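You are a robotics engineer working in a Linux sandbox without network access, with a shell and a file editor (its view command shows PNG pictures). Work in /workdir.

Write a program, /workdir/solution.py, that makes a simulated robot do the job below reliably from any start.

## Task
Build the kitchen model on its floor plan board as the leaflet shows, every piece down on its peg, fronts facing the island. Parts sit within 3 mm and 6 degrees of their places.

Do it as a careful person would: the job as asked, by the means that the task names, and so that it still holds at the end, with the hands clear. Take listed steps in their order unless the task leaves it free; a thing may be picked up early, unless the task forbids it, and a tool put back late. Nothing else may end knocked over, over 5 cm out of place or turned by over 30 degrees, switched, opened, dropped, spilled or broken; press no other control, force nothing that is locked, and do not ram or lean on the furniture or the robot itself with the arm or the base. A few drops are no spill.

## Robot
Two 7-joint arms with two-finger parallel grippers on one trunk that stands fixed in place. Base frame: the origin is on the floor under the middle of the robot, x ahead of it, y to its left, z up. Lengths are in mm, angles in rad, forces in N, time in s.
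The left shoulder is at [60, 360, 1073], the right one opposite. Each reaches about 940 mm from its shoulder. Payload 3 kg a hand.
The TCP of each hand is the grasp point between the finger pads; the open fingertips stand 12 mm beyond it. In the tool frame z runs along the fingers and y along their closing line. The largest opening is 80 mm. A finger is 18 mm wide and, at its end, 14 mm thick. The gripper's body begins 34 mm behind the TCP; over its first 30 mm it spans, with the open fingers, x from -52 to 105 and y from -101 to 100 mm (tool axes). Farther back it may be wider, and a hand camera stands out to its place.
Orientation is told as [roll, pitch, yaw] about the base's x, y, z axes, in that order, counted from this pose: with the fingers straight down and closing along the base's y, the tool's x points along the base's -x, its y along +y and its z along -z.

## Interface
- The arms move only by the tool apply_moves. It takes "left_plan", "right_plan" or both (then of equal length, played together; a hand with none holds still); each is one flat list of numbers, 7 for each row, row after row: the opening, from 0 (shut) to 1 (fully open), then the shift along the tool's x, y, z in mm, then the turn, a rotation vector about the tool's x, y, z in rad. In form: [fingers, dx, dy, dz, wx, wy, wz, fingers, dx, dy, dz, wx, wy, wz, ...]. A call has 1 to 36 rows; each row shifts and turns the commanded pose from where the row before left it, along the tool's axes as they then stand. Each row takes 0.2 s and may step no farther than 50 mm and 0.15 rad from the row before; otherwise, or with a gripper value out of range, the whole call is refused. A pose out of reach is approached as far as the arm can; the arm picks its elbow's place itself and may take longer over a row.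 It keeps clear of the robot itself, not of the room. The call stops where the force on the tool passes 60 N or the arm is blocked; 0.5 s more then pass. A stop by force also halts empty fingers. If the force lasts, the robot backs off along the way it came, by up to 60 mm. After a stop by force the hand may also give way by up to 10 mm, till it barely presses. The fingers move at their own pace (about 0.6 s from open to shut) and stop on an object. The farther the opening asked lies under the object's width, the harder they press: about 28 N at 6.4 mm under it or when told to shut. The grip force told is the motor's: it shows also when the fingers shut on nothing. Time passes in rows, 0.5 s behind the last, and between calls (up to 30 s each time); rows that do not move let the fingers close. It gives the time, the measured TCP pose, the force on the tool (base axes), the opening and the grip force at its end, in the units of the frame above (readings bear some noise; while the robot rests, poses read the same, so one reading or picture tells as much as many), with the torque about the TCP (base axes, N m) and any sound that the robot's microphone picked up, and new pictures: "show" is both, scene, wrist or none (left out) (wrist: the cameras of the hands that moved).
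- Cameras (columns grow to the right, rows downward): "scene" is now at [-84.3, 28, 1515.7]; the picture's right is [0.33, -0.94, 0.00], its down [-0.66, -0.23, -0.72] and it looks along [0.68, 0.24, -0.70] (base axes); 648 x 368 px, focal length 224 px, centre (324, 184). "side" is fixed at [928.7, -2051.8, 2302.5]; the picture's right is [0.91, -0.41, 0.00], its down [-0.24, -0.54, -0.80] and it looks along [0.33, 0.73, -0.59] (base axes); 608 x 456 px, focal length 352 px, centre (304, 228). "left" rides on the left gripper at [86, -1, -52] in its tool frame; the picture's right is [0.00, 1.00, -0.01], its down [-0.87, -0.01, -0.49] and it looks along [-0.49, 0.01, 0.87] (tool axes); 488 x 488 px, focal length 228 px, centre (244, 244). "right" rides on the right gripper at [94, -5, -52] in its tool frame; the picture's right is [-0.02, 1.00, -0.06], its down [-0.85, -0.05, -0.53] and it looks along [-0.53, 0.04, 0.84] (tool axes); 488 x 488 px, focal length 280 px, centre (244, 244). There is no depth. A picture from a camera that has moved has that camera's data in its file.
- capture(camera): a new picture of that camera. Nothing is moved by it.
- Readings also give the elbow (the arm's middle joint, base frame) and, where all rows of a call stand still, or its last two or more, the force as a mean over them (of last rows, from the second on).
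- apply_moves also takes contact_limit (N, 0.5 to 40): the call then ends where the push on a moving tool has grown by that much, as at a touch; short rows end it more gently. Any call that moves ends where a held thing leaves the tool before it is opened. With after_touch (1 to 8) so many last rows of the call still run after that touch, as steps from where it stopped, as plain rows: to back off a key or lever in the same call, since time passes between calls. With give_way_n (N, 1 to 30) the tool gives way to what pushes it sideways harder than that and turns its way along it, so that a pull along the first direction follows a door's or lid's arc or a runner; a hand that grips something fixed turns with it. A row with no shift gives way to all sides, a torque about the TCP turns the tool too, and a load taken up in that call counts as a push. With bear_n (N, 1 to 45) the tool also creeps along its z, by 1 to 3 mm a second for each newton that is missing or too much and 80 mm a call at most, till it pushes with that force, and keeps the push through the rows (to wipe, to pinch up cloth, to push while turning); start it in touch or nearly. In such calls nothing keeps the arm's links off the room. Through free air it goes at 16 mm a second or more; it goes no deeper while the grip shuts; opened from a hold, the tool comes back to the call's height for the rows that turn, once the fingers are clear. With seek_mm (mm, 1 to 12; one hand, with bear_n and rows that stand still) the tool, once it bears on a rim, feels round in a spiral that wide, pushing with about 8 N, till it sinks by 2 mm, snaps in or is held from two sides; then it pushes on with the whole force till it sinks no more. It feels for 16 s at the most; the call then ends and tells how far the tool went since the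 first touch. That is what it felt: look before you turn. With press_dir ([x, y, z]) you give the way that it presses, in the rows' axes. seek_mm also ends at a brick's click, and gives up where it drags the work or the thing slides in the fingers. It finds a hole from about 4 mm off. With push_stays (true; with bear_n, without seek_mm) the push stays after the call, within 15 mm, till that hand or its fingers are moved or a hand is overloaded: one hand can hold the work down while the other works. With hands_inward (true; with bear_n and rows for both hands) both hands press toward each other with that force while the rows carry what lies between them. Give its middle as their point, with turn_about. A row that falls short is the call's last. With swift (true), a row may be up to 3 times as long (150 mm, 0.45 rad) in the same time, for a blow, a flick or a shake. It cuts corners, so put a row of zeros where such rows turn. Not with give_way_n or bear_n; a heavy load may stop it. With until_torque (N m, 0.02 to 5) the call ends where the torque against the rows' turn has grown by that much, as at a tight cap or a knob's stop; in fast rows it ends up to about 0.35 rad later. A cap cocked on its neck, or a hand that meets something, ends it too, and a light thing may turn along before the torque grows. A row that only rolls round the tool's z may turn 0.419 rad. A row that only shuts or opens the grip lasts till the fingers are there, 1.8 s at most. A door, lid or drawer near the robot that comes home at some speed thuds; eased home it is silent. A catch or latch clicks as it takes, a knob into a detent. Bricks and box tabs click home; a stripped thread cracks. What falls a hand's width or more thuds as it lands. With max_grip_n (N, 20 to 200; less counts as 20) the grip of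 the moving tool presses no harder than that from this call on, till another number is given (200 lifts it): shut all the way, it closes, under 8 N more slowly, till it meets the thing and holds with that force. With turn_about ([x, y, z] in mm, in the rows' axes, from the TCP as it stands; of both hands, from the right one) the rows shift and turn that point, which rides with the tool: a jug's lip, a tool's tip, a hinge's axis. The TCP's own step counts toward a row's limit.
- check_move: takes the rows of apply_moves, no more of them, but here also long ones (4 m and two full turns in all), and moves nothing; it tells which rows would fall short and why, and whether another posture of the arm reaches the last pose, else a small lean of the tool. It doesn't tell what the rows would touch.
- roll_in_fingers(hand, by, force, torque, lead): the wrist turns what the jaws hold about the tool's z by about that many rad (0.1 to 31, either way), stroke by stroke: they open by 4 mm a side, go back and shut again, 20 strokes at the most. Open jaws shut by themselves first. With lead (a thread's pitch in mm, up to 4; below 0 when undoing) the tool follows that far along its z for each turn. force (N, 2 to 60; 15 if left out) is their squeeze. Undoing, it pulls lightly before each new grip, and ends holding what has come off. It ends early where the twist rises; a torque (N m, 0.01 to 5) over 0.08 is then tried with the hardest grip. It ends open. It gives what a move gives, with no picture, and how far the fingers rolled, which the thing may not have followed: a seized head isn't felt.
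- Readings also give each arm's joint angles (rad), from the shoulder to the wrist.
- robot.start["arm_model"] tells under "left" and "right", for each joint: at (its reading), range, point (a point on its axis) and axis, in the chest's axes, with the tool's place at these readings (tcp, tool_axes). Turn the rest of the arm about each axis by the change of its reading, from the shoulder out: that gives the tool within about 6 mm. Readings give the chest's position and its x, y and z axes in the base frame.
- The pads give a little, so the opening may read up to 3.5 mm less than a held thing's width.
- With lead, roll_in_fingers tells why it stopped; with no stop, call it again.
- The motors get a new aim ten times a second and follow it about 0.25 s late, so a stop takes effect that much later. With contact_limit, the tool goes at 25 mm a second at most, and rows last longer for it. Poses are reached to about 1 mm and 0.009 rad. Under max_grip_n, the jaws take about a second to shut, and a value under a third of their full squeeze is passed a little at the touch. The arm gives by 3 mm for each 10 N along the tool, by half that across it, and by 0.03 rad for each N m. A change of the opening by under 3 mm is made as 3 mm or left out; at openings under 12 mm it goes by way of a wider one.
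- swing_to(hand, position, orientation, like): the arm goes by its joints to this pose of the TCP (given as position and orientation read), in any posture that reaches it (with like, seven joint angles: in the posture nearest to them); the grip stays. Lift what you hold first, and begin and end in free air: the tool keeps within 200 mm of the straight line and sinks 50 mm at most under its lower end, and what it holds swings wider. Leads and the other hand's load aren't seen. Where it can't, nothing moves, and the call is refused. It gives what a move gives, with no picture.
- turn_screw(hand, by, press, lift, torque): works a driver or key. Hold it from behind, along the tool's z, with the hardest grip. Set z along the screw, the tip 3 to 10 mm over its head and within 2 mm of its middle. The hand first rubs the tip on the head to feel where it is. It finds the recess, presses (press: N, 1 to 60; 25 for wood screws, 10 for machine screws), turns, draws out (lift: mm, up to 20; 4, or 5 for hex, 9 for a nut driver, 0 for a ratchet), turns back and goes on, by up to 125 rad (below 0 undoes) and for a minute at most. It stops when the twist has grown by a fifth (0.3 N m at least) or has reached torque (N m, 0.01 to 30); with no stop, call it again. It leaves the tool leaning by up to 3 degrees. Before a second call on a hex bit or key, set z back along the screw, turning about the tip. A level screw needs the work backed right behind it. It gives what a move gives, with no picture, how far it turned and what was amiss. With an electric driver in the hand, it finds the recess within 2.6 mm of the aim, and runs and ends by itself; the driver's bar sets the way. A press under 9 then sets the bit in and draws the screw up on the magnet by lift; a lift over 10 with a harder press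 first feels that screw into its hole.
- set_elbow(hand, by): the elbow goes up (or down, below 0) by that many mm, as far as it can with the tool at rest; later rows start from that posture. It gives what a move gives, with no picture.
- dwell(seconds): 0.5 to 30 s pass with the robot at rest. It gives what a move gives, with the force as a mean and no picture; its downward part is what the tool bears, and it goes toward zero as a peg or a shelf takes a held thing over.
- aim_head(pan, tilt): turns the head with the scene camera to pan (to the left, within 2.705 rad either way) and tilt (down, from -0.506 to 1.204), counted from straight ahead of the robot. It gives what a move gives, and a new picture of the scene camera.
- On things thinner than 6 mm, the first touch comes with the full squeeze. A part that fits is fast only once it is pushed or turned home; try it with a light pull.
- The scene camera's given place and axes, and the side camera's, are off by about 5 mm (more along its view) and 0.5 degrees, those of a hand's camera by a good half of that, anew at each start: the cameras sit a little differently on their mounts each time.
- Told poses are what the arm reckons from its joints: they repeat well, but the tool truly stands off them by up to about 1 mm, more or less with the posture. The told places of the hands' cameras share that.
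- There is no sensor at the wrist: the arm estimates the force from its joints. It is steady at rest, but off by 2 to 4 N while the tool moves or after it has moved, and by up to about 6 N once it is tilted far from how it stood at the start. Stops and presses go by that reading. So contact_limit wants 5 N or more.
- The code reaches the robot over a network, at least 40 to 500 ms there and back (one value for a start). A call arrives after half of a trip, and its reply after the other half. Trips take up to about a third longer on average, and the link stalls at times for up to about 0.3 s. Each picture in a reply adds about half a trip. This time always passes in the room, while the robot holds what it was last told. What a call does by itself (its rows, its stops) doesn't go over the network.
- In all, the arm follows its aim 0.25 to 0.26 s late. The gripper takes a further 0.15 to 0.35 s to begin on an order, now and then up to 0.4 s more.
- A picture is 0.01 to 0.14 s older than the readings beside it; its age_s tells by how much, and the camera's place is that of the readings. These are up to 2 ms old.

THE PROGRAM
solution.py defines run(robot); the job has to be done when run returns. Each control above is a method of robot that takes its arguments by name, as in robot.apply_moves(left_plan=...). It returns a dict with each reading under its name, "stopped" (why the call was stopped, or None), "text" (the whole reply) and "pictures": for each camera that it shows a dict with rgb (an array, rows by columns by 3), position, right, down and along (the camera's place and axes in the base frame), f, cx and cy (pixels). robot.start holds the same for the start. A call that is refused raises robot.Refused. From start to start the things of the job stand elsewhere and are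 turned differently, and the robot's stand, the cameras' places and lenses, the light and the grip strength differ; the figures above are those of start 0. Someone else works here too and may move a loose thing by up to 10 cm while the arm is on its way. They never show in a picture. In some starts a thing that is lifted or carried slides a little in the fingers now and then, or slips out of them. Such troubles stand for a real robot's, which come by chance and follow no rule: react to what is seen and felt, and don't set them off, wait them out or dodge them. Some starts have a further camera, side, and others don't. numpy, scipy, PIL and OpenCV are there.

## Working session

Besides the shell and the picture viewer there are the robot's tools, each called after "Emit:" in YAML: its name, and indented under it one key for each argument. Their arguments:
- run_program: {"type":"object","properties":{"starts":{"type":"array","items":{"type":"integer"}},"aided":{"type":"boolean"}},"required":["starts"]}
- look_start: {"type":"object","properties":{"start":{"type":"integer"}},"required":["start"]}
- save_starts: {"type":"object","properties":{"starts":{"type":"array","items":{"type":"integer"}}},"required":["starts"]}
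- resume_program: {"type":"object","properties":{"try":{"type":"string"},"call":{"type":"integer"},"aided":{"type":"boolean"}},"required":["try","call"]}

Start 0 reads:
t: 0.0
left_position: [389.1, 353.7, 1070.0]
left_orientation: [0.0, 0.0, 0.0]
left_wrist_force: [0.0, 0.0, 0.0]
left_wrist_torque: [0.0, 0.0, 0.0]
left_finger_gap: 80.1
left_grip_force: 0.1
left_joint angles: [0.033, -0.702, -0.012, 2.717, -0.009, 1.126, 0.026]
left_elbow: [-81.0, 366.0, 1368.0]
right_position: [481.9, -58.5, 1019.6]
right_orientation: [0.0, 0.0, -0.002]
right_wrist_force: [0.0, 0.0, 0.0]
right_wrist_torque: [0.0, 0.0, 0.0]
right_finger_gap: 80.1
right_grip_force: 0.1
right_joint angles: [0.55, -0.028, 0.072, 2.243, 0.002, 0.927, 0.62]
right_elbow: [120.1, -317.0, 1391.3]
chest position: [0.0, -0.2, 1073.1]
chest axes: [[1.0, -0.0002, 0.0], [0.0002, 1.0, 0.0], [0.0, 0.0, 1.0]]
head pan, tilt: [0.337, 0.771]
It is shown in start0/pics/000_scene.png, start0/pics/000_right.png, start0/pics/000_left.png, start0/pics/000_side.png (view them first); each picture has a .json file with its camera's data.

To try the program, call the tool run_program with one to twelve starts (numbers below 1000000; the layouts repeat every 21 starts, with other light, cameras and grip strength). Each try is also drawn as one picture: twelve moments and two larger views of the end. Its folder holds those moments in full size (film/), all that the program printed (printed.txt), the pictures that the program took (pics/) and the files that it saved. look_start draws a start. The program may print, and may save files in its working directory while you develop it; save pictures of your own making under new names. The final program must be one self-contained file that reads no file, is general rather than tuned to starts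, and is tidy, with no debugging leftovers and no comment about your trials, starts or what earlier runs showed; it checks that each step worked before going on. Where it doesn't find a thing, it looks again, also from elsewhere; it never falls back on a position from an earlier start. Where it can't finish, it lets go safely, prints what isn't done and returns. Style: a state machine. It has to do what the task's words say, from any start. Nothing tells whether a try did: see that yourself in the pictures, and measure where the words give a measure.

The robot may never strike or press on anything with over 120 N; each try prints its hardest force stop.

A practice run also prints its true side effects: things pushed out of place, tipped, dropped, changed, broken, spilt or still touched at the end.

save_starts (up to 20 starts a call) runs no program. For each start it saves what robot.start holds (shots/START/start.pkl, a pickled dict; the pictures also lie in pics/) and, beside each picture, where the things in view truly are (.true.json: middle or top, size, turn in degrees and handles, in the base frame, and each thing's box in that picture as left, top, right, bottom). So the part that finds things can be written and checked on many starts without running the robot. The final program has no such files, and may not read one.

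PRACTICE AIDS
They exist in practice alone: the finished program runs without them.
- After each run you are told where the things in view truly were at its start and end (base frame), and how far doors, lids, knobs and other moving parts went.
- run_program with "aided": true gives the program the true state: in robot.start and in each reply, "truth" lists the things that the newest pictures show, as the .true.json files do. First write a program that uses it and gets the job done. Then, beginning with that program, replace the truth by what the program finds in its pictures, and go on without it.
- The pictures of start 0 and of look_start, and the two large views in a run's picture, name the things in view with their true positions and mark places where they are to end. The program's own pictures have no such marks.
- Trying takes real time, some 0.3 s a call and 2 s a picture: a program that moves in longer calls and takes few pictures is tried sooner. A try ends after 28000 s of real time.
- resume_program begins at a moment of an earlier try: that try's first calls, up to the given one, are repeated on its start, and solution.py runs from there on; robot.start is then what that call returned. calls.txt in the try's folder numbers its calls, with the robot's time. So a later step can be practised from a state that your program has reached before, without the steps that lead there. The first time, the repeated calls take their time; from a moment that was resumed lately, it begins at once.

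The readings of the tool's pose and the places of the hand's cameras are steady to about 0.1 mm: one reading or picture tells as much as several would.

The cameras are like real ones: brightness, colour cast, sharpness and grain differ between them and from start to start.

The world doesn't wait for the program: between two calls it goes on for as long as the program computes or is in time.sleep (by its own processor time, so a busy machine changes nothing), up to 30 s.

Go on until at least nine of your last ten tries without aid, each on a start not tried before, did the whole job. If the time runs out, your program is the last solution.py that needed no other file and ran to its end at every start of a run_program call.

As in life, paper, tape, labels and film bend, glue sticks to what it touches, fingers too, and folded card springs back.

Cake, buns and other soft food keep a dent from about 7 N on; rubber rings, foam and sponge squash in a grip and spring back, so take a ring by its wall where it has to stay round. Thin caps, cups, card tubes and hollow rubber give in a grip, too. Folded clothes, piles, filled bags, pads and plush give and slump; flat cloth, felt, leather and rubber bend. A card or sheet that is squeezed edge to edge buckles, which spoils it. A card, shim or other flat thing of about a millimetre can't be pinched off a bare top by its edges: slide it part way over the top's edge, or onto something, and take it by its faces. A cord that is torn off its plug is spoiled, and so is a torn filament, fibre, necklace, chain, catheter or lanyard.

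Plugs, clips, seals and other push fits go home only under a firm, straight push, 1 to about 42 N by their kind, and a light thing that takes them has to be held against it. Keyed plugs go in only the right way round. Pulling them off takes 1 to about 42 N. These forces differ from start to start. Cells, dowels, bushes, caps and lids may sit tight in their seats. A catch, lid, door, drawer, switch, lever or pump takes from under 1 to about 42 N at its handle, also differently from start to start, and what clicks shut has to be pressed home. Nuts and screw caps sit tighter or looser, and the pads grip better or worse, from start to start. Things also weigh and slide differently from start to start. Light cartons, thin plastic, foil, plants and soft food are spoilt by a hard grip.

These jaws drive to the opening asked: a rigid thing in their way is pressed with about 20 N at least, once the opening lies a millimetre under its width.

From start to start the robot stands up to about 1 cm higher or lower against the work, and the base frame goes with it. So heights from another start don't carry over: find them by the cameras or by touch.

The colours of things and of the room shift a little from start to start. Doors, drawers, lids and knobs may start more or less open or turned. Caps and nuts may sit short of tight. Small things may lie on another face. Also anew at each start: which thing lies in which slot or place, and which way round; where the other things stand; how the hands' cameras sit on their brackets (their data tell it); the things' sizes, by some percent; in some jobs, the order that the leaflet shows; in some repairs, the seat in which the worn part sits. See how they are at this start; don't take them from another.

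```bash
cd /workdir && ls -laR . | head -60 && cat start0/pics/*.json && nproc && free -g && python3 -c "import cv2, scipy, numpy; print(cv2.__version__, scipy.__version__, numpy.__version__)"
```

```text
.:
total 16
drwxr-xr-x  4 agent agent 4096 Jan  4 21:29 .
drwxr-xr-x 22 root  root  4096 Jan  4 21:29 ..
drwxr-xr-x  2 agent agent 4096 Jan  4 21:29 pics
drwxr-xr-x  3 agent agent 4096 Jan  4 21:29 start0

./pics:
total 8
drwxr-xr-x 2 agent agent 4096 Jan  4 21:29 .
drwxr-xr-x 4 agent agent 4096 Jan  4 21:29 ..

./start0:
total 12
drwxr-xr-x 3 agent agent 4096 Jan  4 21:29 .
drwxr-xr-x 4 agent agent 4096 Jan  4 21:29 ..
drwxr-xr-x 2 agent agent 4096 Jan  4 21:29 pics

./start0/pics:
total 1500
drwxr-xr-x 2 agent agent   4096 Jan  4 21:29 .
drwxr-xr-x 3 agent agent   4096 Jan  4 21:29 ..
-rw-r--r-- 1 agent agent    196 Jan  1  1970 000_left.json
-rw-r--r-- 1 agent agent 327408 Jan  1  1970 000_left.png
-rw-r--r-- 1 agent agent    196 Jan  1  1970 000_right.json
-rw-r--r-- 1 agent agent 341367 Jan  1  1970 000_right.png
-rw-r--r-- 1 agent agent    195 Jan  1  1970 000_scene.json
-rw-r--r-- 1 agent agent 381250 Jan  1  1970 000_scene.png
-rw-r--r-- 1 agent agent    196 Jan  1  1970 000_side.json
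-rw-r--r-- 1 agent agent 453436 Jan  1  1970 000_side.png
{"position": [303.0, 353.3, 1123.6], "right": [0.0024, 0.9999, 0.0149], "down": [0.8693, -0.0095, 0.4941], "along": [0.4942, 0.0118, -0.8693], "f": 227.5, "cx": 244.0, "cy": 244.0, "age_s": 0.045}{"position": [387.3, -62.3, 1072.2], "right": [0.0265, 0.9977, 0.0624], "down": [0.8454, -0.0557, 0.5313], "along": [0.5335, 0.0387, -0.8449], "f": 279.5, "cx": 244.0, "cy": 244.0, "age_s": 0.022}{"position": [-84.3, 28.0, 1515.7], "right": [0.3309, -0.9437, 0.0], "down": [-0.6582, -0.2308, -0.7165], "along": [0.6762, 0.2371, -0.6975], "f": 224.3, "cx": 324.0, "cy": 184.0, "age_s": 0.038}{"position": [928.7, -2051.8, 2302.5], "right": [0.9114, -0.4114, 0.0], "down": [-0.2443, -0.5413, -0.8046], "along": [0.331, 0.7333, -0.5939], "f": 352.3, "cx": 304.0, "cy": 228.0, "age_s": 0.02}2
               total        used        free      shared  buff/cache   available
Mem:               3           0           3           0           0           3
Swap:              0           0           0
4.12.0 1.16.1 2.3.5
```

View /workdir/start0/pics/000_scene.png

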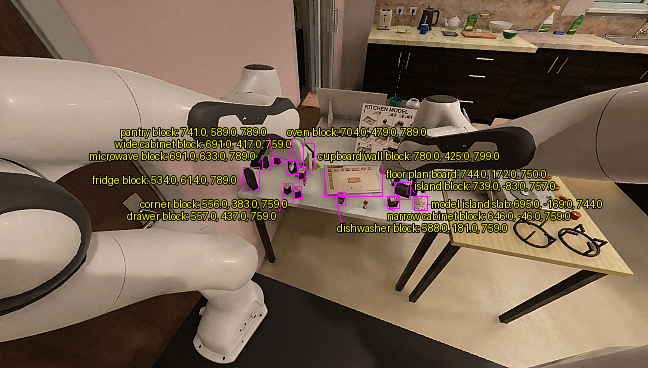

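View /workdir/start0/pics/000_right.png

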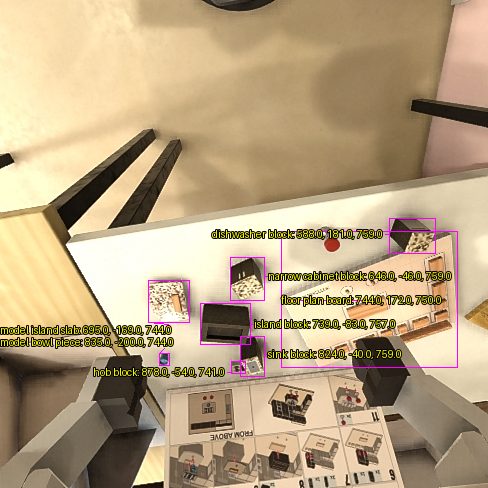

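View /workdir/start0/pics/000_left.png

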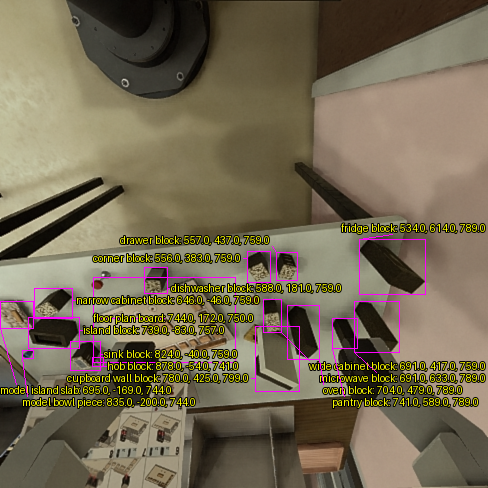

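View /workdir/start0/pics/000_side.png

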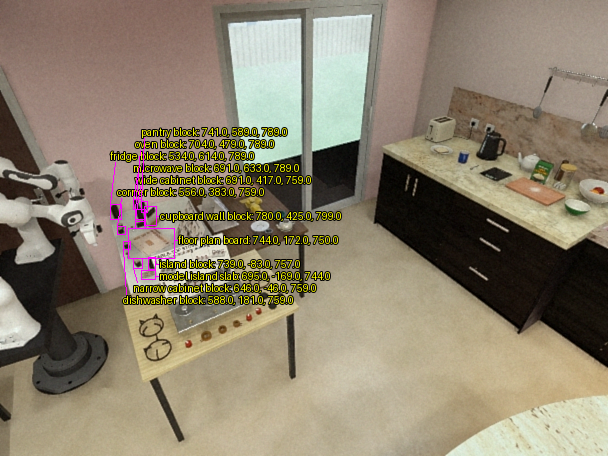

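Emit:
save_starts:
  starts: [0,1,2,3,4,5,6,7,8,9,10,11,12,13,14,15,16,17,18,19]

```text
shots/0: start.pkl, pics/000_scene.true.json, pics/000_right.true.json, pics/000_left.true.json, pics/000_side.true.json
shots/1: start.pkl, pics/000_scene.true.json, pics/000_right.true.json, pics/000_left.true.json, pics/000_side.true.json
shots/2: start.pkl, pics/000_scene.true.json, pics/000_right.true.json, pics/000_left.true.json, pics/000_side.true.json
shots/3: start.pkl, pics/000_scene.true.json, pics/000_right.true.json, pics/000_left.true.json, pics/000_side.true.json
shots/4: start.pkl, pics/000_scene.true.json, pics/000_right.true.json, pics/000_left.true.json, pics/000_side.true.json
shots/5: start.pkl, pics/000_scene.true.json, pics/000_right.true.json, pics/000_left.true.json, pics/000_side.true.json
shots/6: start.pkl, pics/000_scene.true.json, pics/000_right.true.json, pics/000_left.true.json, pics/000_side.true.json
shots/7: start.pkl, pics/000_scene.true.json, pics/000_right.true.json, pics/000_left.true.json, pics/000_side.true.json
shots/8: start.pkl, pics/000_scene.true.json, pics/000_right.true.json, pics/000_left.true.json, pics/000_side.true.json
shots/9: start.pkl, pics/000_scene.true.json, pics/000_right.true.json, pics/000_left.true.json, pics/000_side.true.json
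shots/10: start.pkl, pics/000_scene.true.json, pics/000_right.true.json, pics/000_left.true.json, pics/000_side.true.json
shots/11: start.pkl, pics/000_scene.true.json, pics/000_right.true.json, pics/000_left.true.json, pics/000_side.true.json
shots/12: start.pkl, pics/000_scene.true.json, pics/000_right.true.json, pics/000_left.true.json, pics/000_side.true.json
shots/13: start.pkl, pics/000_scene.true.json, pics/000_right.true.json, pics/000_left.true.json, pics/000_side.true.json
shots/14: start.pkl, pics/000_scene.true.json, pics/000_right.true.json, pics/000_left.true.json, pics/000_side.true.json
shots/15: start.pkl, pics/000_scene.true.json, pics/000_right.true.json, pics/000_left.true.json, pics/000_side.true.json
shots/16: start.pkl, pics/000_scene.true.json, pics/000_right.true.json, pics/000_left.true.json, pics/000_side.true.json
shots/17: start.pkl, pics/000_scene.true.json, pics/000_right.true.json, pics/000_left.true.json, pics/000_side.true.json
shots/18: start.pkl, pics/000_scene.true.json, pics/000_right.true.json, pics/000_left.true.json, pics/000_side.true.json
shots/19: start.pkl, pics/000_scene.true.json, pics/000_right.true.json, pics/000_left.true.json, pics/000_side.true.json
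```

```bash
cd /workdir && ls -la shots/0 shots/0/pics && cat shots/0/pics/000_left.true.json; echo; python3 -c "
import pickle
s=pickle.load(open('shots/0/start.pkl','rb'))
for k,v in s.items():
    if k!='pictures': print(k,':',v)
for k,v in s['pictures'].items(): print(k,{a:(b if a!='rgb' else b.shape) for a,b in v.items()})
"
```

```text
shots/0:
total 2924
drwxr-xr-x  3 agent agent    4096 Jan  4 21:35 .
drwxr-xr-x 22 agent agent    4096 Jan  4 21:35 ..
drwxr-xr-x  2 agent agent    4096 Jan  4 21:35 pics
-rw-r--r--  1 agent agent 2981103 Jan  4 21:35 start.pkl

shots/0/pics:
total 1504
drwxr-xr-x 2 agent agent   4096 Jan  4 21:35 .
drwxr-xr-x 3 agent agent   4096 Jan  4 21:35 ..
-rw-r--r-- 1 agent agent    196 Jan  1  1970 000_left.json
-rw-r--r-- 1 agent agent 313651 Jan  1  1970 000_left.png
-rw-r--r-- 1 agent agent   2792 Jan  1  1970 000_left.true.json
-rw-r--r-- 1 agent agent    196 Jan  1  1970 000_right.json
-rw-r--r-- 1 agent agent 340624 Jan  1  1970 000_right.png
-rw-r--r-- 1 agent agent   2572 Jan  1  1970 000_right.true.json
-rw-r--r-- 1 agent agent    195 Jan  1  1970 000_scene.json
-rw-r--r-- 1 agent agent 376021 Jan  1  1970 000_scene.png
-rw-r--r-- 1 agent agent   2717 Jan  1  1970 000_scene.true.json
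-rw-r--r-- 1 agent agent    196 Jan  1  1970 000_side.json
-rw-r--r-- 1 agent agent 459286 Jan  1  1970 000_side.png
-rw-r--r-- 1 agent agent   2688 Jan  1  1970 000_side.true.json
{"time_s": 0.0, "things": [{"name": "floor plan board", "centre": [744.0, 172.0, 750.0], "size": [262.0, 204.0, 27.0], "yaw": -66.0, "tilt": 0, "foot_top_z": [737.0, 764.0], "box": [93, 277, 235, 362]}, {"name": "corner block", "centre": [556.0, 383.0, 759.0], "size": [31.0, 29.0, 45.0], "yaw": 31.0, "tilt": 0, "foot_top_z": [736.0, 781.0], "box": [247, 251, 270, 282]}, {"name": "narrow cabinet block", "centre": [646.0, -46.0, 759.0], "size": [37.0, 29.0, 45.0], "yaw": -64.0, "tilt": 0, "foot_top_z": [736.0, 781.0], "box": [34, 288, 72, 318]}, {"name": "drawer block", "centre": [557.0, 437.0, 759.0], "size": [25.0, 29.0, 45.0], "yaw": -105.0, "tilt": 0, "foot_top_z": [736.0, 781.0], "box": [276, 252, 297, 280]}, {"name": "dishwasher block", "centre": [588.0, 181.0, 759.0], "size": [28.0, 29.0, 45.0], "yaw": -94.0, "tilt": 0, "foot_top_z": [736.0, 781.0], "box": [144, 267, 167, 293]}, {"name": "sink block", "centre": [824.0, -40.0, 759.0], "size": [43.0, 29.0, 45.0], "yaw": -165.0, "tilt": 0, "foot_top_z": [736.0, 781.0], "box": [70, 341, 100, 370]}, {"name": "wide cabinet block", "centre": [691.0, 417.0, 759.0], "size": [52.0, 29.0, 45.0], "yaw": -169.0, "tilt": 0, "foot_top_z": [736.0, 781.0], "box": [263, 299, 281, 332]}, {"name": "microwave block", "centre": [691.0, 633.0, 789.0], "size": [29.0, 29.0, 105.0], "yaw": 80.0, "tilt": 0, "foot_top_z": [736.0, 841.0], "box": [354, 301, 399, 352]}, {"name": "fridge block", "centre": [534.0, 614.0, 789.0], "size": [51.0, 29.0, 105.0], "yaw": -115.0, "tilt": 0, "foot_top_z": [736.0, 841.0], "box": [359, 239, 425, 294]}, {"name": "oven block", "centre":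 [704.0, 479.0, 789.0], "size": [34.0, 29.0, 105.0], "yaw": 151.0, "tilt": 0, "foot_top_z": [736.0, 841.0], "box": [287, 305, 319, 359]}, {"name": "pantry block", "centre": [741.0, 589.0, 789.0], "size": [24.0, 29.0, 105.0], "yaw": 173.0, "tilt": 0, "foot_top_z": [736.0, 841.0], "box": [332, 318, 357, 348]}, {"name": "cupboard wall block", "centre": [780.0, 425.0, 799.0], "size": [95.0, 29.0, 105.0], "yaw": 51.0, "tilt": 0, "foot_top_z": [747.0, 852.0], "box": [255, 326, 299, 391]}, {"name": "island block", "centre": [739.0, -83.0, 757.0], "size": [74.0, 43.0, 42.0], "yaw": -102.0, "tilt": 0, "foot_top_z": [736.0, 778.0], "box": [28, 317, 79, 348]}, {"name": "model island slab", "centre": [695.0, -169.0, 744.0], "size": [80.0, 55.0, 15.0], "yaw": 1.0, "tilt": 0, "foot_top_z": [736.0, 752.0], "box": [0, 301, 33, 328]}, {"name": "hob block", "centre": [878.0, -54.0, 741.0], "size": [49.0, 23.0, 9.0], "yaw": 94.0, "tilt": 0, "foot_top_z": [737.0, 745.0], "box": [92, 357, 103, 366]}, {"name": "model bowl piece", "centre": [835.0, -200.0, 744.0], "size": [17.0, 17.0, 15.0], "yaw": 153.0, "tilt": 0, "foot_top_z": [737.0, 751.0], "box": [22, 350, 33, 358]}]}
stopped : None
text : t: 0.0
left_position: [389.1, 353.7, 1070.0]
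left_orientation: [0.0, 0.0, 0.0]
left_wrist_force: [0.0, 0.0, 0.0]
left_wrist_torque: [0.0, 0.0, 0.0]
left_finger_gap: 80.1
left_grip_force: 0.1
left_joint angles: [0.033, -0.702, -0.012, 2.717, -0.009, 1.126, 0.026]
left_elbow: [-81.0, 366.0, 1368.0]
right_position: [481.9, -58.5, 1019.6]
right_orientation: [0.0, 0.0, -0.002]
right_wrist_force: [0.0, 0.0, 0.0]
right_wrist_torque: [0.0, 0.0, 0.0]
right_finger_gap: 80.1
right_grip_force: 0.1
right_joint angles: [0.55, -0.028, 0.072, 2.243, 0.002, 0.927, 0.62]
right_elbow: [120.1, -317.0, 1391.3]
chest position: [0.0, -0.2, 1073.1]
chest axes: [[1.0, -0.0002, 0.0], [0.0002, 1.0, 0.0], [0.0, 0.0, 1.0]]
head pan, tilt: [0.337, 0.771]
t : 0.0
left_position : [389.1, 353.7, 1070.0]
left_orientation : [0.0, 0.0, 0.0]
left_wrist_force : [0.0, 0.0, 0.0]
left_wrist_torque : [0.0, 0.0, 0.0]
left_finger_gap : 80.1
left_grip_force : 0.1
left_joint angles : [0.033, -0.702, -0.012, 2.717, -0.009, 1.126, 0.026]
left_elbow : [-81.0, 366.0, 1368.0]
right_position : [481.9, -58.5, 1019.6]
right_orientation : [0.0, 0.0, -0.002]
right_wrist_force : [0.0, 0.0, 0.0]
right_wrist_torque : [0.0, 0.0, 0.0]
right_finger_gap : 80.1
right_grip_force : 0.1
right_joint angles : [0.55, -0.028, 0.072, 2.243, 0.002, 0.927, 0.62]
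right_elbow : [120.1, -317.0, 1391.3]
chest position : [0.0, -0.2, 1073.1]
chest axes : [[1.0, -0.0002, 0.0], [0.0002, 1.0, 0.0], [0.0, 0.0, 1.0]]
head pan, tilt : [0.337, 0.771]
arm_model : {'left': {'at': [0.03246, -0.70197, -0.01239, 2.71713, -0.0089, 1.12626, 0.02653], 'range': [[-2.86234, 2.86234], [-1.72788, 1.72788], [-2.86234, 2.86234], [0.10472, 3.03687], [-2.86234, 2.86234], [-0.57596, 3.12414], [-3.64774, 2.07694]], 'point': [[60.0, 360.0, 0.0], [60.0, 360.0, 0.0], [-143.9, 366.6, 241.3], [-80.9, 365.6, 294.6], [301.1, 356.1, 203.9], [301.1, 356.1, 203.9], [389.1, 353.8, 97.0]], 'axis': [[0.0, 0.0, -1.0], [0.0324, 0.9995, 0.0], [0.6454, -0.021, -0.7636], [0.023, 0.9997, -0.008], [-0.9025, 0.0242, 0.43], [0.0268, 0.9996, 0.0001], [-0.0002, -0.0001, 1.0]], 'slides': [False, False, False, False, False, False, False], 'tcp': [389.1, 353.8, -3.0], 'tool_axes': [[-1.0, 0.0002, -0.0002], [0.0002, 1.0, 0.0001], [0.0002, 0.0001, -1.0]]}, 'right': {'at': [0.54943, -0.0274, 0.07121, 2.24205, 0.00209, 0.92677, 0.62029], 'range': [[-2.86234, 2.86234], [-1.72788, 1.72788], [-2.86234, 2.86234], [0.10472, 3.03687], [-2.86234, 2.86234], [-0.57596, 3.12414], [-3.64774, 2.07694]], 'point': [[60.0, -360.0, 0.0], [60.0, -360.0, 0.0], [52.6, -364.5, 315.9], [119.7, -316.6, 318.1], [410.0, -109.4, 153.6], [410.0, -109.4, 153.6], [481.7, -58.3, 46.6]], 'axis': [[0.0, 0.0, 1.0], [-0.5223, 0.8528, 0.0], [-0.0234, -0.0143, 0.9996], [-0.5816, 0.8135, -0.0019], [0.6513, 0.4642, -0.6003], [-0.5806, 0.8142, -0.0003], [0.0004, -0.0002, -1.0]], 'slides': [False, False, False, False, False, False, False], 'tcp': [481.7, -58.3, -53.4], 'tool_axes': [[-1.0, 0.0009, -0.0004], [0.0009, 1.0, -0.0002], [0.0004, -0.0002, -1.0]]}}
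scene {'position': array([ -84.3,   28. , 1515.7]), 'right': array([ 0.3309, -0.9437,  0.    ]), 'down': array([-0.6582, -0.2308, -0.7165]), 'along': array([ 0.6762,  0.2371, -0.6975]), 'f': 224.3, 'cx': 324.0, 'cy': 184.0, 'age_s': 0.038, 'rgb': (368, 648, 3)}
right {'position': array([ 387.3,  -62.3, 1072.2]), 'right': array([0.0265, 0.9977, 0.0624]), 'down': array([ 0.8454, -0.0557,  0.5313]), 'along': array([ 0.5335,  0.0387, -0.8449]), 'f': 279.5, 'cx': 244.0, 'cy': 244.0, 'age_s': 0.022, 'rgb': (488, 488, 3)}
left {'position': array([ 303. ,  353.3, 1123.6]), 'right': array([0.0024, 0.9999, 0.0149]), 'down': array([ 0.8693, -0.0095,  0.4941]), 'along': array([ 0.4942,  0.0118, -0.8693]), 'f': 227.5, 'cx': 244.0, 'cy': 244.0, 'age_s': 0.045, 'rgb': (488, 488, 3)}
side {'position': array([  928.7, -2051.8,  2302.5]), 'right': array([ 0.9114, -0.4114,  0.    ]), 'down': array([-0.2443, -0.5413, -0.8046]), 'along': array([ 0.331 ,  0.7333, -0.5939]), 'f': 352.3, 'cx': 304.0, 'cy': 228.0, 'age_s': 0.02, 'rgb': (456, 608, 3)}
```

Emit:
save_starts:
  starts: [20,21,22,23,24,25,26,27,28,29,30,31,32,33,34,35,36,37,38,39]

```text
shots/20: start.pkl, pics/000_scene.true.json, pics/000_right.true.json, pics/000_left.true.json, pics/000_side.true.json
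shots/21: start.pkl, pics/000_scene.true.json, pics/000_right.true.json, pics/000_left.true.json, pics/000_side.true.json
shots/22: start.pkl, pics/000_scene.true.json, pics/000_right.true.json, pics/000_left.true.json, pics/000_side.true.json
shots/23: start.pkl, pics/000_scene.true.json, pics/000_right.true.json, pics/000_left.true.json, pics/000_side.true.json
shots/24: start.pkl, pics/000_scene.true.json, pics/000_right.true.json, pics/000_left.true.json, pics/000_side.true.json
shots/25: start.pkl, pics/000_scene.true.json, pics/000_right.true.json, pics/000_left.true.json, pics/000_side.true.json
shots/26: start.pkl, pics/000_scene.true.json, pics/000_right.true.json, pics/000_left.true.json, pics/000_side.true.json
shots/27: start.pkl, pics/000_scene.true.json, pics/000_right.true.json, pics/000_left.true.json, pics/000_side.true.json
shots/28: start.pkl, pics/000_scene.true.json, pics/000_right.true.json, pics/000_left.true.json, pics/000_side.true.json
shots/29: start.pkl, pics/000_scene.true.json, pics/000_right.true.json, pics/000_left.true.json, pics/000_side.true.json
shots/30: start.pkl, pics/000_scene.true.json, pics/000_right.true.json, pics/000_left.true.json, pics/000_side.true.json
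shots/31: start.pkl, pics/000_scene.true.json, pics/000_right.true.json, pics/000_left.true.json, pics/000_side.true.json
shots/32: start.pkl, pics/000_scene.true.json, pics/000_right.true.json, pics/000_left.true.json, pics/000_side.true.json
shots/33: start.pkl, pics/000_scene.true.json, pics/000_right.true.json, pics/000_left.true.json, pics/000_side.true.json
shots/34: start.pkl, pics/000_scene.true.json, pics/000_right.true.json, pics/000_left.true.json, pics/000_side.true.json
shots/35: start.pkl, pics/000_scene.true.json, pics/000_right.true.json, pics/000_left.true.json, pics/000_side.true.json
shots/36: start.pkl, pics/000_scene.true.json, pics/000_right.true.json, pics/000_left.true.json, pics/000_side.true.json
shots/37: start.pkl, pics/000_scene.true.json, pics/000_right.true.json, pics/000_left.true.json, pics/000_side.true.json
shots/38: start.pkl, pics/000_scene.true.json, pics/000_right.true.json, pics/000_left.true.json, pics/000_side.true.json
shots/39: start.pkl, pics/000_scene.true.json, pics/000_right.true.json, pics/000_left.true.json, pics/000_side.true.json
```

```bash
cd /workdir && mkdir -p dev && cat > dev/tr.py <<'E'
import json,glob,pickle
def truth(s):
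    T={}
    for f in sorted(glob.glob(f'/workdir/shots/{s}/pics/*.true.json')):
        for t in json.load(open(f))['things']:
            T[t['name']]=t
    return T
def start(s): return pickle.load(open(f'/workdir/shots/{s}/start.pkl','rb'))
E
cd dev; python3 -c "
from tr import *
import numpy as np
for s in range(40):
    T=truth(s); S=start(s)
    b=T['floor plan board']
    print(s,len(T),b['centre'],b['size'],b['yaw'],b['foot_top_z'],S['left_position'],S['right_position'],[ (k[0:2],round(v['f'])) for k,v in S['pictures'].items()])
names=set()
for s in range(40): names|=set(truth(s))
for n in sorted(names):
    A=np.array([truth(s)[n]['size'] for s in range(40) if n in truth(s)])
    C=np.array([truth(s)[n]['centre'] for s in range(40) if n in truth(s)])
    print(n,len(A),A.min(0),A.max(0),C.min(0),C.max(0),set(truth(s)[n]['tilt'] for s in range(40) if n in truth(s)), set(k for s in range(40) if n in truth(s) for k in truth(s)[n]))
"
```

```text
0 16 [744.0, 172.0, 750.0] [262.0, 204.0, 27.0] -66.0 [737.0, 764.0] [389.1, 353.7, 1070.0] [481.9, -58.5, 1019.6] [('sc', 224), ('ri', 280), ('le', 228), ('si', 352)]
1 16 [625.0, 108.0, 764.0] [286.0, 223.0, 30.0] -81.0 [749.0, 778.0] [574.7, 324.0, 1029.7] [647.6, -248.4, 1011.1] [('sc', 260), ('ri', 233), ('le', 254), ('si', 336)]
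2 16 [685.0, 234.0, 746.0] [257.0, 200.0, 27.0] -84.0 [733.0, 759.0] [460.0, 352.9, 1006.9] [641.6, -16.3, 1067.6] [('sc', 506), ('ri', 264), ('le', 234), ('si', 278)]
3 16 [717.0, 115.0, 750.0] [282.0, 219.0, 29.0] -101.0 [735.0, 764.0] [581.1, 385.3, 1000.3] [580.7, -122.8, 1041.7] [('sc', 506), ('ri', 269), ('le', 253), ('si', 270)]
4 16 [452.0, 104.0, 751.0] [251.0, 195.0, 26.0] -83.0 [738.0, 764.0] [564.3, 316.0, 982.6] [590.8, -305.1, 1006.7] [('sc', 238), ('ri', 268), ('le', 235), ('si', 434)]
5 16 [770.0, 227.0, 747.0] [281.0, 219.0, 29.0] -89.0 [732.0, 761.0] [459.4, 438.9, 1031.8] [483.5, -40.9, 1005.6] [('sc', 429), ('ri', 225), ('le', 245), ('si', 579)]
6 16 [520.0, 83.0, 746.0] [287.0, 223.0, 30.0] -91.0 [731.0, 761.0] [555.4, 280.1, 973.5] [540.6, -243.8, 1030.8] [('sc', 232), ('ri', 275), ('le', 235), ('si', 419)]
7 16 [672.0, 212.0, 757.0] [264.0, 205.0, 27.0] 18.0 [743.0, 770.0] [511.3, 361.1, 1052.1] [482.3, -52.4, 1036.2] [('sc', 249), ('ri', 257), ('le', 279), ('si', 345)]
8 16 [687.0, 196.0, 754.0] [274.0, 213.0, 28.0] 12.0 [740.0, 769.0] [488.6, 448.8, 1068.7] [482.8, -52.5, 985.5] [('sc', 243), ('ri', 231), ('le', 266), ('si', 301)]
9 16 [508.0, 50.0, 759.0] [292.0, 227.0, 30.0] -84.0 [744.0, 774.0] [553.1, 350.1, 1058.8] [589.0, -204.0, 1017.8] [('sc', 237), ('ri', 245), ('le', 267), ('si', 606)]
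10 16 [583.0, 103.0, 759.0] [253.0, 197.0, 26.0] -84.0 [745.0, 772.0] [621.6, 274.3, 1077.2] [493.4, -270.9, 1032.2] [('sc', 227), ('ri', 281), ('le', 272), ('si', 485)]
11 16 [511.0, 112.0, 756.0] [289.0, 225.0, 30.0] -87.0 [741.0, 771.0] [414.8, 443.4, 1067.2] [610.8, -45.3, 1070.9] [('sc', 292), ('ri', 279), ('le', 225), ('si', 303)]
12 16 [488.0, 100.0, 755.0] [292.0, 227.0, 30.0] -82.0 [739.0, 770.0] [570.7, 265.8, 1003.8] [662.0, -192.9, 1044.6] [('sc', 268), ('ri', 252), ('le', 246), ('si', 444)]
13 16 [549.0, 107.0, 759.0] [257.0, 200.0, 27.0] 153.0 [745.0, 772.0] [549.8, 274.4, 1067.5] [646.0, -151.9, 1023.0] [('sc', 274), ('ri', 234), ('le', 246), ('si', 604)]
14 16 [725.0, 147.0, 745.0] [280.0, 218.0, 29.0] -84.0 [730.0, 759.0] [514.0, 370.4, 1046.8] [555.6, -155.9, 1004.7] [('sc', 302), ('ri', 226), ('le', 256), ('si', 407)]
15 16 [468.0, 248.0, 752.0] [289.0, 225.0, 30.0] -95.0 [737.0, 767.0] [412.3, 530.4, 987.1] [408.7, 41.3, 1077.3] [('sc', 280), ('ri', 259), ('le', 235), ('si', 473)]
16 16 [656.0, 121.0, 759.0] [251.0, 195.0, 26.0] -88.0 [746.0, 772.0] [472.9, 274.2, 983.8] [641.5, -163.3, 1001.3] [('sc', 289), ('ri', 276), ('le', 256), ('si', 460)]
17 16 [528.0, 21.0, 743.0] [255.0, 198.0, 26.0] -84.0 [730.0, 757.0] [423.1, 374.5, 1027.4] [531.4, -123.3, 986.5] [('sc', 270), ('ri', 243), ('le', 270), ('si', 520)]
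18 16 [614.0, 122.0, 762.0] [264.0, 205.0, 27.0] -66.0 [748.0, 776.0] [551.7, 258.7, 1015.1] [546.0, -267.9, 1077.1] [('sc', 243), ('ri', 243), ('le', 238), ('si', 626)]
19 16 [719.0, 84.0, 762.0] [269.0, 209.0, 28.0] -82.0 [748.0, 776.0] [469.5, 294.0, 1022.4] [541.1, -171.4, 1079.5] [('sc', 506), ('ri', 249), ('le', 269), ('si', 334)]
20 16 [526.0, 126.0, 763.0] [256.0, 199.0, 27.0] -109.0 [750.0, 776.0] [394.9, 516.0, 1096.3] [408.4, 38.9, 1058.6] [('sc', 232), ('ri', 250), ('le', 228), ('si', 368)]
21 16 [744.0, 172.0, 750.0] [262.0, 204.0, 27.0] -66.0 [737.0, 764.0] [394.8, 389.4, 1013.2] [446.5, -524.8, 983.1] [('sc', 237), ('ri', 255), ('le', 256), ('si', 573)]
22 16 [625.0, 108.0, 764.0] [286.0, 223.0, 30.0] -81.0 [749.0, 778.0] [508.5, 289.4, 1033.1] [571.4, -259.6, 1093.4] [('sc', 226), ('ri', 227), ('le', 249), ('si', 280)]
23 16 [685.0, 234.0, 746.0] [257.0, 200.0, 27.0] -84.0 [733.0, 759.0] [375.9, 414.4, 1078.2] [480.4, -66.4, 1018.1] [('sc', 239), ('ri', 254), ('le', 258), ('si', 282)]
24 16 [717.0, 115.0, 750.0] [282.0, 219.0, 29.0] -101.0 [735.0, 764.0] [618.6, 325.8, 1016.4] [562.2, -205.9, 982.9] [('sc', 280), ('ri', 232), ('le', 234), ('si', 271)]
25 16 [452.0, 104.0, 751.0] [251.0, 195.0, 26.0] -83.0 [738.0, 764.0] [598.3, 254.1, 1044.3] [565.6, -193.0, 985.9] [('sc', 230), ('ri', 280), ('le', 279), ('si', 393)]
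26 16 [770.0, 227.0, 747.0] [281.0, 219.0, 29.0] -89.0 [732.0, 761.0] [446.2, 416.7, 1038.1] [645.4, 1.7, 1067.0] [('sc', 242), ('ri', 268), ('le', 238), ('si', 474)]
27 16 [520.0, 83.0, 746.0] [287.0, 223.0, 30.0] -91.0 [731.0, 761.0] [562.5, 235.4, 1004.2] [592.1, -304.6, 982.2] [('sc', 258), ('ri', 229), ('le', 240), ('si', 600)]
28 16 [672.0, 212.0, 757.0] [264.0, 205.0, 27.0] 18.0 [743.0, 770.0] [557.5, 404.8, 1066.7] [409.0, -36.8, 1045.9] [('sc', 259), ('ri', 266), ('le', 269), ('si', 345)]
29 16 [687.0, 196.0, 754.0] [274.0, 213.0, 28.0] 12.0 [740.0, 769.0] [519.5, 392.6, 1060.6] [433.5, -551.3, 1082.3] [('sc', 237), ('ri', 230), ('le', 240), ('si', 344)]
30 16 [508.0, 50.0, 759.0] [292.0, 227.0, 30.0] -84.0 [744.0, 774.0] [553.0, 385.8, 1062.7] [618.9, -104.5, 1066.4] [('sc', 261), ('ri', 247), ('le', 232), ('si', 439)]
31 16 [583.0, 103.0, 759.0] [253.0, 197.0, 26.0] -84.0 [745.0, 772.0] [528.1, 257.3, 1042.8] [541.0, -294.7, 1078.0] [('sc', 259), ('ri', 277), ('le', 228), ('si', 573)]
32 16 [511.0, 112.0, 756.0] [289.0, 225.0, 30.0] -87.0 [741.0, 771.0] [411.0, 389.2, 1034.4] [629.8, 6.9, 1030.2] [('sc', 379), ('ri', 249), ('le', 270), ('si', 591)]
33 16 [488.0, 100.0, 755.0] [292.0, 227.0, 30.0] -82.0 [739.0, 770.0] [562.6, 255.1, 1004.3] [650.1, -196.4, 1032.8] [('sc', 222), ('ri', 266), ('le', 271), ('si', 600)]
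34 16 [549.0, 107.0, 759.0] [257.0, 200.0, 27.0] 153.0 [745.0, 772.0] [536.6, 232.6, 1009.5] [611.9, -151.2, 1003.6] [('sc', 287), ('ri', 225), ('le', 233), ('si', 447)]
35 16 [725.0, 147.0, 745.0] [280.0, 218.0, 29.0] -84.0 [730.0, 759.0] [442.6, 274.2, 994.8] [626.3, -160.9, 1008.6] [('sc', 222), ('ri', 242), ('le', 262), ('si', 291)]
36 16 [468.0, 248.0, 752.0] [289.0, 225.0, 30.0] -95.0 [737.0, 767.0] [404.1, 537.0, 1023.1] [635.5, -9.0, 1048.6] [('sc', 233), ('ri', 249), ('le', 258), ('si', 275)]
37 16 [656.0, 121.0, 759.0] [251.0, 195.0, 26.0] -88.0 [746.0, 772.0] [524.8, 300.1, 997.8] [529.8, -179.6, 1066.4] [('sc', 221), ('ri', 266), ('le', 271), ('si', 299)]
38 16 [528.0, 21.0, 743.0] [255.0, 198.0, 26.0] -84.0 [730.0, 757.0] [512.0, 380.4, 1055.3] [548.0, -132.7, 1020.9] [('sc', 272), ('ri', 244), ('le', 244), ('si', 536)]
39 16 [614.0, 122.0, 762.0] [264.0, 205.0, 27.0] -66.0 [748.0, 776.0] [459.1, 255.2, 1056.6] [558.2, -263.3, 1068.9] [('sc', 302), ('ri', 253), ('le', 273), ('si', 493)]
corner block 40 [30. 28. 43.] [35. 32. 50.] [ 286. -279.  752.] [873. 569. 773.] {0} {'yaw', 'box', 'size', 'tilt', 'foot_top_z', 'name', 'centre'}
cupboard wall block 40 [ 91.  28. 100.] [106.  32. 117.] [399. 187. 745.] [917. 544. 802.] {0, 98, 78, 86, 87} {'yaw', 'box', 'size', 'tilt', 'foot_top_z', 'name', 'centre'}
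dishwasher block 40 [27. 28. 43.] [31. 32. 50.] [ 294. -313.  752.] [777. 546. 773.] {0} {'yaw', 'box', 'size', 'tilt', 'foot_top_z', 'name', 'centre'}
drawer block 38 [24. 28. 43.] [28. 32. 50.] [ 325. -360.  752.] [853. 653. 773.] {0} {'yaw', 'box', 'size', 'tilt', 'foot_top_z', 'name', 'centre'}
floor plan board 40 [251. 195.  26.] [292. 227.  30.] [452.  21. 743.] [770. 248. 764.] {0} {'yaw', 'box', 'size', 'tilt', 'foot_top_z', 'name', 'centre'}
fridge block 40 [ 48.  28. 100.] [ 56.  32. 117.] [344. 253. 781.] [797. 614. 806.] {0} {'yaw', 'box', 'size', 'tilt', 'foot_top_z', 'name', 'centre'}
hob block 40 [46. 22.  8.] [54. 26. 10.] [ 297. -372.  734.] [878. 137. 754.] {0} {'yaw', 'box', 'size', 'tilt', 'foot_top_z', 'name', 'centre'}
island block 40 [71. 41. 40.] [82. 48. 47.] [ 295. -295.  751.] [739. 449. 772.] {0} {'yaw', 'box', 'size', 'tilt', 'foot_top_z', 'name', 'centre'}
microwave block 40 [ 28.  28. 100.] [ 32.  32. 117.] [331.   4. 781.] [947. 633. 806.] {0} {'yaw', 'box', 'size', 'tilt', 'foot_top_z', 'name', 'centre'}
model bowl piece 36 [17. 17. 14.] [19. 19. 16.] [ 379. -308.  737.] [835.  50. 757.] {0} {'yaw', 'size', 'tilt', 'foot_top_z', 'name', 'centre'}
model island slab 40 [76. 53. 14.] [89. 62. 17.] [ 396. -288.  738.] [830. 190. 757.] {0} {'yaw', 'box', 'size', 'tilt', 'foot_top_z', 'name', 'centre'}
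model stool piece 6 [19. 19. 35.] [22. 22. 41.] [ 279. -317.  755.] [605.  26. 763.] {0} {'yaw', 'size', 'tilt', 'foot_top_z', 'name', 'centre'}
narrow cabinet block 40 [35. 28. 43.] [41. 32. 50.] [ 258. -328.  752.] [794. 606. 773.] {0} {'yaw', 'box', 'size', 'tilt', 'foot_top_z', 'name', 'centre'}
oven block 40 [ 33.  28. 100.] [ 38.  32. 117.] [252. 187. 781.] [936. 589. 806.] {0} {'yaw', 'box', 'size', 'tilt', 'foot_top_z', 'name', 'centre'}
pantry block 40 [ 23.  28. 100.] [ 27.  32. 117.] [364.  57. 781.] [945. 634. 806.] {0} {'yaw', 'box', 'size', 'tilt', 'foot_top_z', 'name', 'centre'}
sink block 40 [41. 28. 43.] [48. 32. 50.] [ 283. -371.  752.] [824. 532. 773.] {0} {'yaw', 'box', 'size', 'tilt', 'foot_top_z', 'name', 'centre'}
wide cabinet block 40 [50. 28. 43.] [58. 32. 50.] [ 243. -257.  752.] [736. 447. 773.] {0} {'yaw', 'box', 'size', 'tilt', 'foot_top_z', 'name', 'centre'}
```

```bash
cd /workdir/dev; python3 -c "
from tr import *
import numpy as np
from PIL import Image
for g in range(3):
    ims=[]
    for s in range(g*7,g*7+7):
        S=start(s)
        ims.append(S['pictures']['scene']['rgb'])
    print([i.shape for i in ims])
    ims.append(np.zeros_like(ims[0]))
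    H=max(i.shape[0] for i in ims);W=max(i.shape[1] for i in ims)
    ims=[np.pad(i,((0,H-i.shape[0]),(0,W-i.shape[1]),(0,0))) for i in ims]
    M=np.vstack([np.hstack(ims[i:i+2]) for i in range(0,8,2)])
    Image.fromarray(M).save(f'/tmp/m{g}.png')
for s in range(40):
    S=start(s); print(s,[(k,v['rgb'].shape[:2]) for k,v in S['pictures'].items()], [ (t['tilt'],t['size'],t['foot_top_z']) for n,t in truth(s).items() if 'cupb' in n])
"
```

```text
[(368, 648, 3), (368, 648, 3), (368, 648, 3), (368, 648, 3), (368, 648, 3), (368, 648, 3), (368, 648, 3)]
[(368, 648, 3), (368, 648, 3), (368, 648, 3), (368, 648, 3), (368, 648, 3), (368, 648, 3), (368, 648, 3)]
[(368, 648, 3), (368, 648, 3), (368, 648, 3), (368, 648, 3), (368, 648, 3), (368, 648, 3), (368, 648, 3)]
0 [('scene', (368, 648)), ('right', (488, 488)), ('left', (488, 488)), ('side', (456, 608))] [(0, [95.0, 29.0, 105.0], [747.0, 852.0])]
1 [('scene', (368, 648)), ('right', (488, 488)), ('left', (488, 488)), ('side', (456, 608))] [(98, [104.0, 32.0, 115.0], [749.0, 796.0])]
2 [('scene', (368, 648)), ('right', (488, 488)), ('left', (488, 488)), ('side', (456, 608))] [(0, [93.0, 29.0, 103.0], [733.0, 835.0])]
3 [('scene', (368, 648)), ('right', (488, 488)), ('left', (488, 488)), ('side', (456, 608))] [(0, [102.0, 31.0, 113.0], [735.0, 848.0])]
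4 [('scene', (368, 648)), ('right', (488, 488)), ('left', (488, 488)), ('side', (456, 608))] [(0, [91.0, 28.0, 100.0], [738.0, 838.0])]
5 [('scene', (368, 648)), ('right', (488, 488)), ('left', (488, 488)), ('side', (456, 608))] [(86, [102.0, 31.0, 113.0], [727.0, 766.0])]
6 [('scene', (368, 648)), ('right', (488, 488)), ('left', (488, 488)), ('side', (456, 608))] [(0, [104.0, 32.0, 115.0], [731.0, 846.0])]
7 [('scene', (368, 648)), ('right', (488, 488)), ('left', (488, 488)), ('side', (456, 608))] [(0, [96.0, 29.0, 106.0], [743.0, 849.0])]
8 [('scene', (368, 648)), ('right', (488, 488)), ('left', (488, 488)), ('side', (456, 608))] [(78, [99.0, 30.0, 110.0], [726.0, 787.0])]
9 [('scene', (368, 648)), ('right', (488, 488)), ('left', (488, 488)), ('side', (456, 608))] [(0, [106.0, 32.0, 117.0], [744.0, 860.0])]
10 [('scene', (368, 648)), ('right', (488, 488)), ('left', (488, 488)), ('side', (456, 608))] [(0, [92.0, 28.0, 101.0], [745.0, 847.0])]
11 [('scene', (368, 648)), ('right', (488, 488)), ('left', (488, 488)), ('side', (456, 608))] [(0, [105.0, 32.0, 116.0], [741.0, 856.0])]
12 [('scene', (368, 648)), ('right', (488, 488)), ('left', (488, 488)), ('side', (456, 608))] [(0, [106.0, 32.0, 117.0], [739.0, 856.0])]
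13 [('scene', (368, 648)), ('right', (488, 488)), ('left', (488, 488)), ('side', (456, 608))] [(78, [93.0, 29.0, 103.0], [732.0, 793.0])]
14 [('scene', (368, 648)), ('right', (488, 488)), ('left', (488, 488)), ('side', (456, 608))] [(87, [102.0, 31.0, 112.0], [727.0, 763.0])]
15 [('scene', (368, 648)), ('right', (488, 488)), ('left', (488, 488)), ('side', (456, 608))] [(0, [105.0, 32.0, 116.0], [737.0, 853.0])]
16 [('scene', (368, 648)), ('right', (488, 488)), ('left', (488, 488)), ('side', (456, 608))] [(0, [91.0, 28.0, 100.0], [746.0, 846.0])]
17 [('scene', (368, 648)), ('right', (488, 488)), ('left', (488, 488)), ('side', (456, 608))] [(0, [93.0, 28.0, 102.0], [730.0, 832.0])]
18 [('scene', (368, 648)), ('right', (488, 488)), ('left', (488, 488)), ('side', (456, 608))] [(0, [96.0, 29.0, 106.0], [749.0, 854.0])]
19 [('scene', (368, 648)), ('right', (488, 488)), ('left', (488, 488)), ('side', (456, 608))] [(0, [98.0, 30.0, 108.0], [748.0, 856.0])]
20 [('scene', (368, 648)), ('right', (488, 488)), ('left', (488, 488)), ('side', (456, 608))] [(87, [93.0, 28.0, 102.0], [747.0, 780.0])]
21 [('scene', (368, 648)), ('right', (488, 488)), ('left', (488, 488)), ('side', (456, 608))] [(98, [95.0, 29.0, 105.0], [742.0, 786.0])]
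22 [('scene', (368, 648)), ('right', (488, 488)), ('left', (488, 488)), ('side', (456, 608))] [(98, [104.0, 32.0, 115.0], [749.0, 796.0])]
23 [('scene', (368, 648)), ('right', (488, 488)), ('left', (488, 488)), ('side', (456, 608))] [(0, [93.0, 29.0, 103.0], [733.0, 835.0])]
24 [('scene', (368, 648)), ('right', (488, 488)), ('left', (488, 488)), ('side', (456, 608))] [(0, [102.0, 31.0, 113.0], [735.0, 848.0])]
25 [('scene', (368, 648)), ('right', (488, 488)), ('left', (488, 488)), ('side', (456, 608))] [(0, [91.0, 28.0, 100.0], [738.0, 838.0])]
26 [('scene', (368, 648)), ('right', (488, 488)), ('left', (488, 488)), ('side', (456, 608))] [(86, [102.0, 31.0, 113.0], [727.0, 766.0])]
27 [('scene', (368, 648)), ('right', (488, 488)), ('left', (488, 488)), ('side', (456, 608))] [(0, [104.0, 32.0, 115.0], [731.0, 846.0])]
28 [('scene', (368, 648)), ('right', (488, 488)), ('left', (488, 488)), ('side', (456, 608))] [(0, [96.0, 29.0, 106.0], [743.0, 849.0])]
29 [('scene', (368, 648)), ('right', (488, 488)), ('left', (488, 488)), ('side', (456, 608))] [(78, [99.0, 30.0, 110.0], [726.0, 778.0])]
30 [('scene', (368, 648)), ('right', (488, 488)), ('left', (488, 488)), ('side', (456, 608))] [(0, [106.0, 32.0, 117.0], [744.0, 860.0])]
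31 [('scene', (368, 648)), ('right', (488, 488)), ('left', (488, 488)), ('side', (456, 608))] [(0, [92.0, 28.0, 101.0], [745.0, 847.0])]
32 [('scene', (368, 648)), ('right', (488, 488)), ('left', (488, 488)), ('side', (456, 608))] [(0, [105.0, 32.0, 116.0], [741.0, 856.0])]
33 [('scene', (368, 648)), ('right', (488, 488)), ('left', (488, 488)), ('side', (456, 608))] [(0, [106.0, 32.0, 117.0], [739.0, 856.0])]
34 [('scene', (368, 648)), ('right', (488, 488)), ('left', (488, 488)), ('side', (456, 608))] [(78, [93.0, 29.0, 103.0], [732.0, 793.0])]
35 [('scene', (368, 648)), ('right', (488, 488)), ('left', (488, 488)), ('side', (456, 608))] [(86, [102.0, 31.0, 112.0], [725.0, 764.0])]
36 [('scene', (368, 648)), ('right', (488, 488)), ('left', (488, 488)), ('side', (456, 608))] [(0, [105.0, 32.0, 116.0], [737.0, 853.0])]
37 [('scene', (368, 648)), ('right', (488, 488)), ('left', (488, 488)), ('side', (456, 608))] [(0, [91.0, 28.0, 100.0], [746.0, 846.0])]
38 [('scene', (368, 648)), ('right', (488, 488)), ('left', (488, 488)), ('side', (456, 608))] [(0, [93.0, 28.0, 102.0], [730.0, 832.0])]
39 [('scene', (368, 648)), ('right', (488, 488)), ('left', (488, 488)), ('side', (456, 608))] [(0, [96.0, 29.0, 106.0], [749.0, 854.0])]
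```

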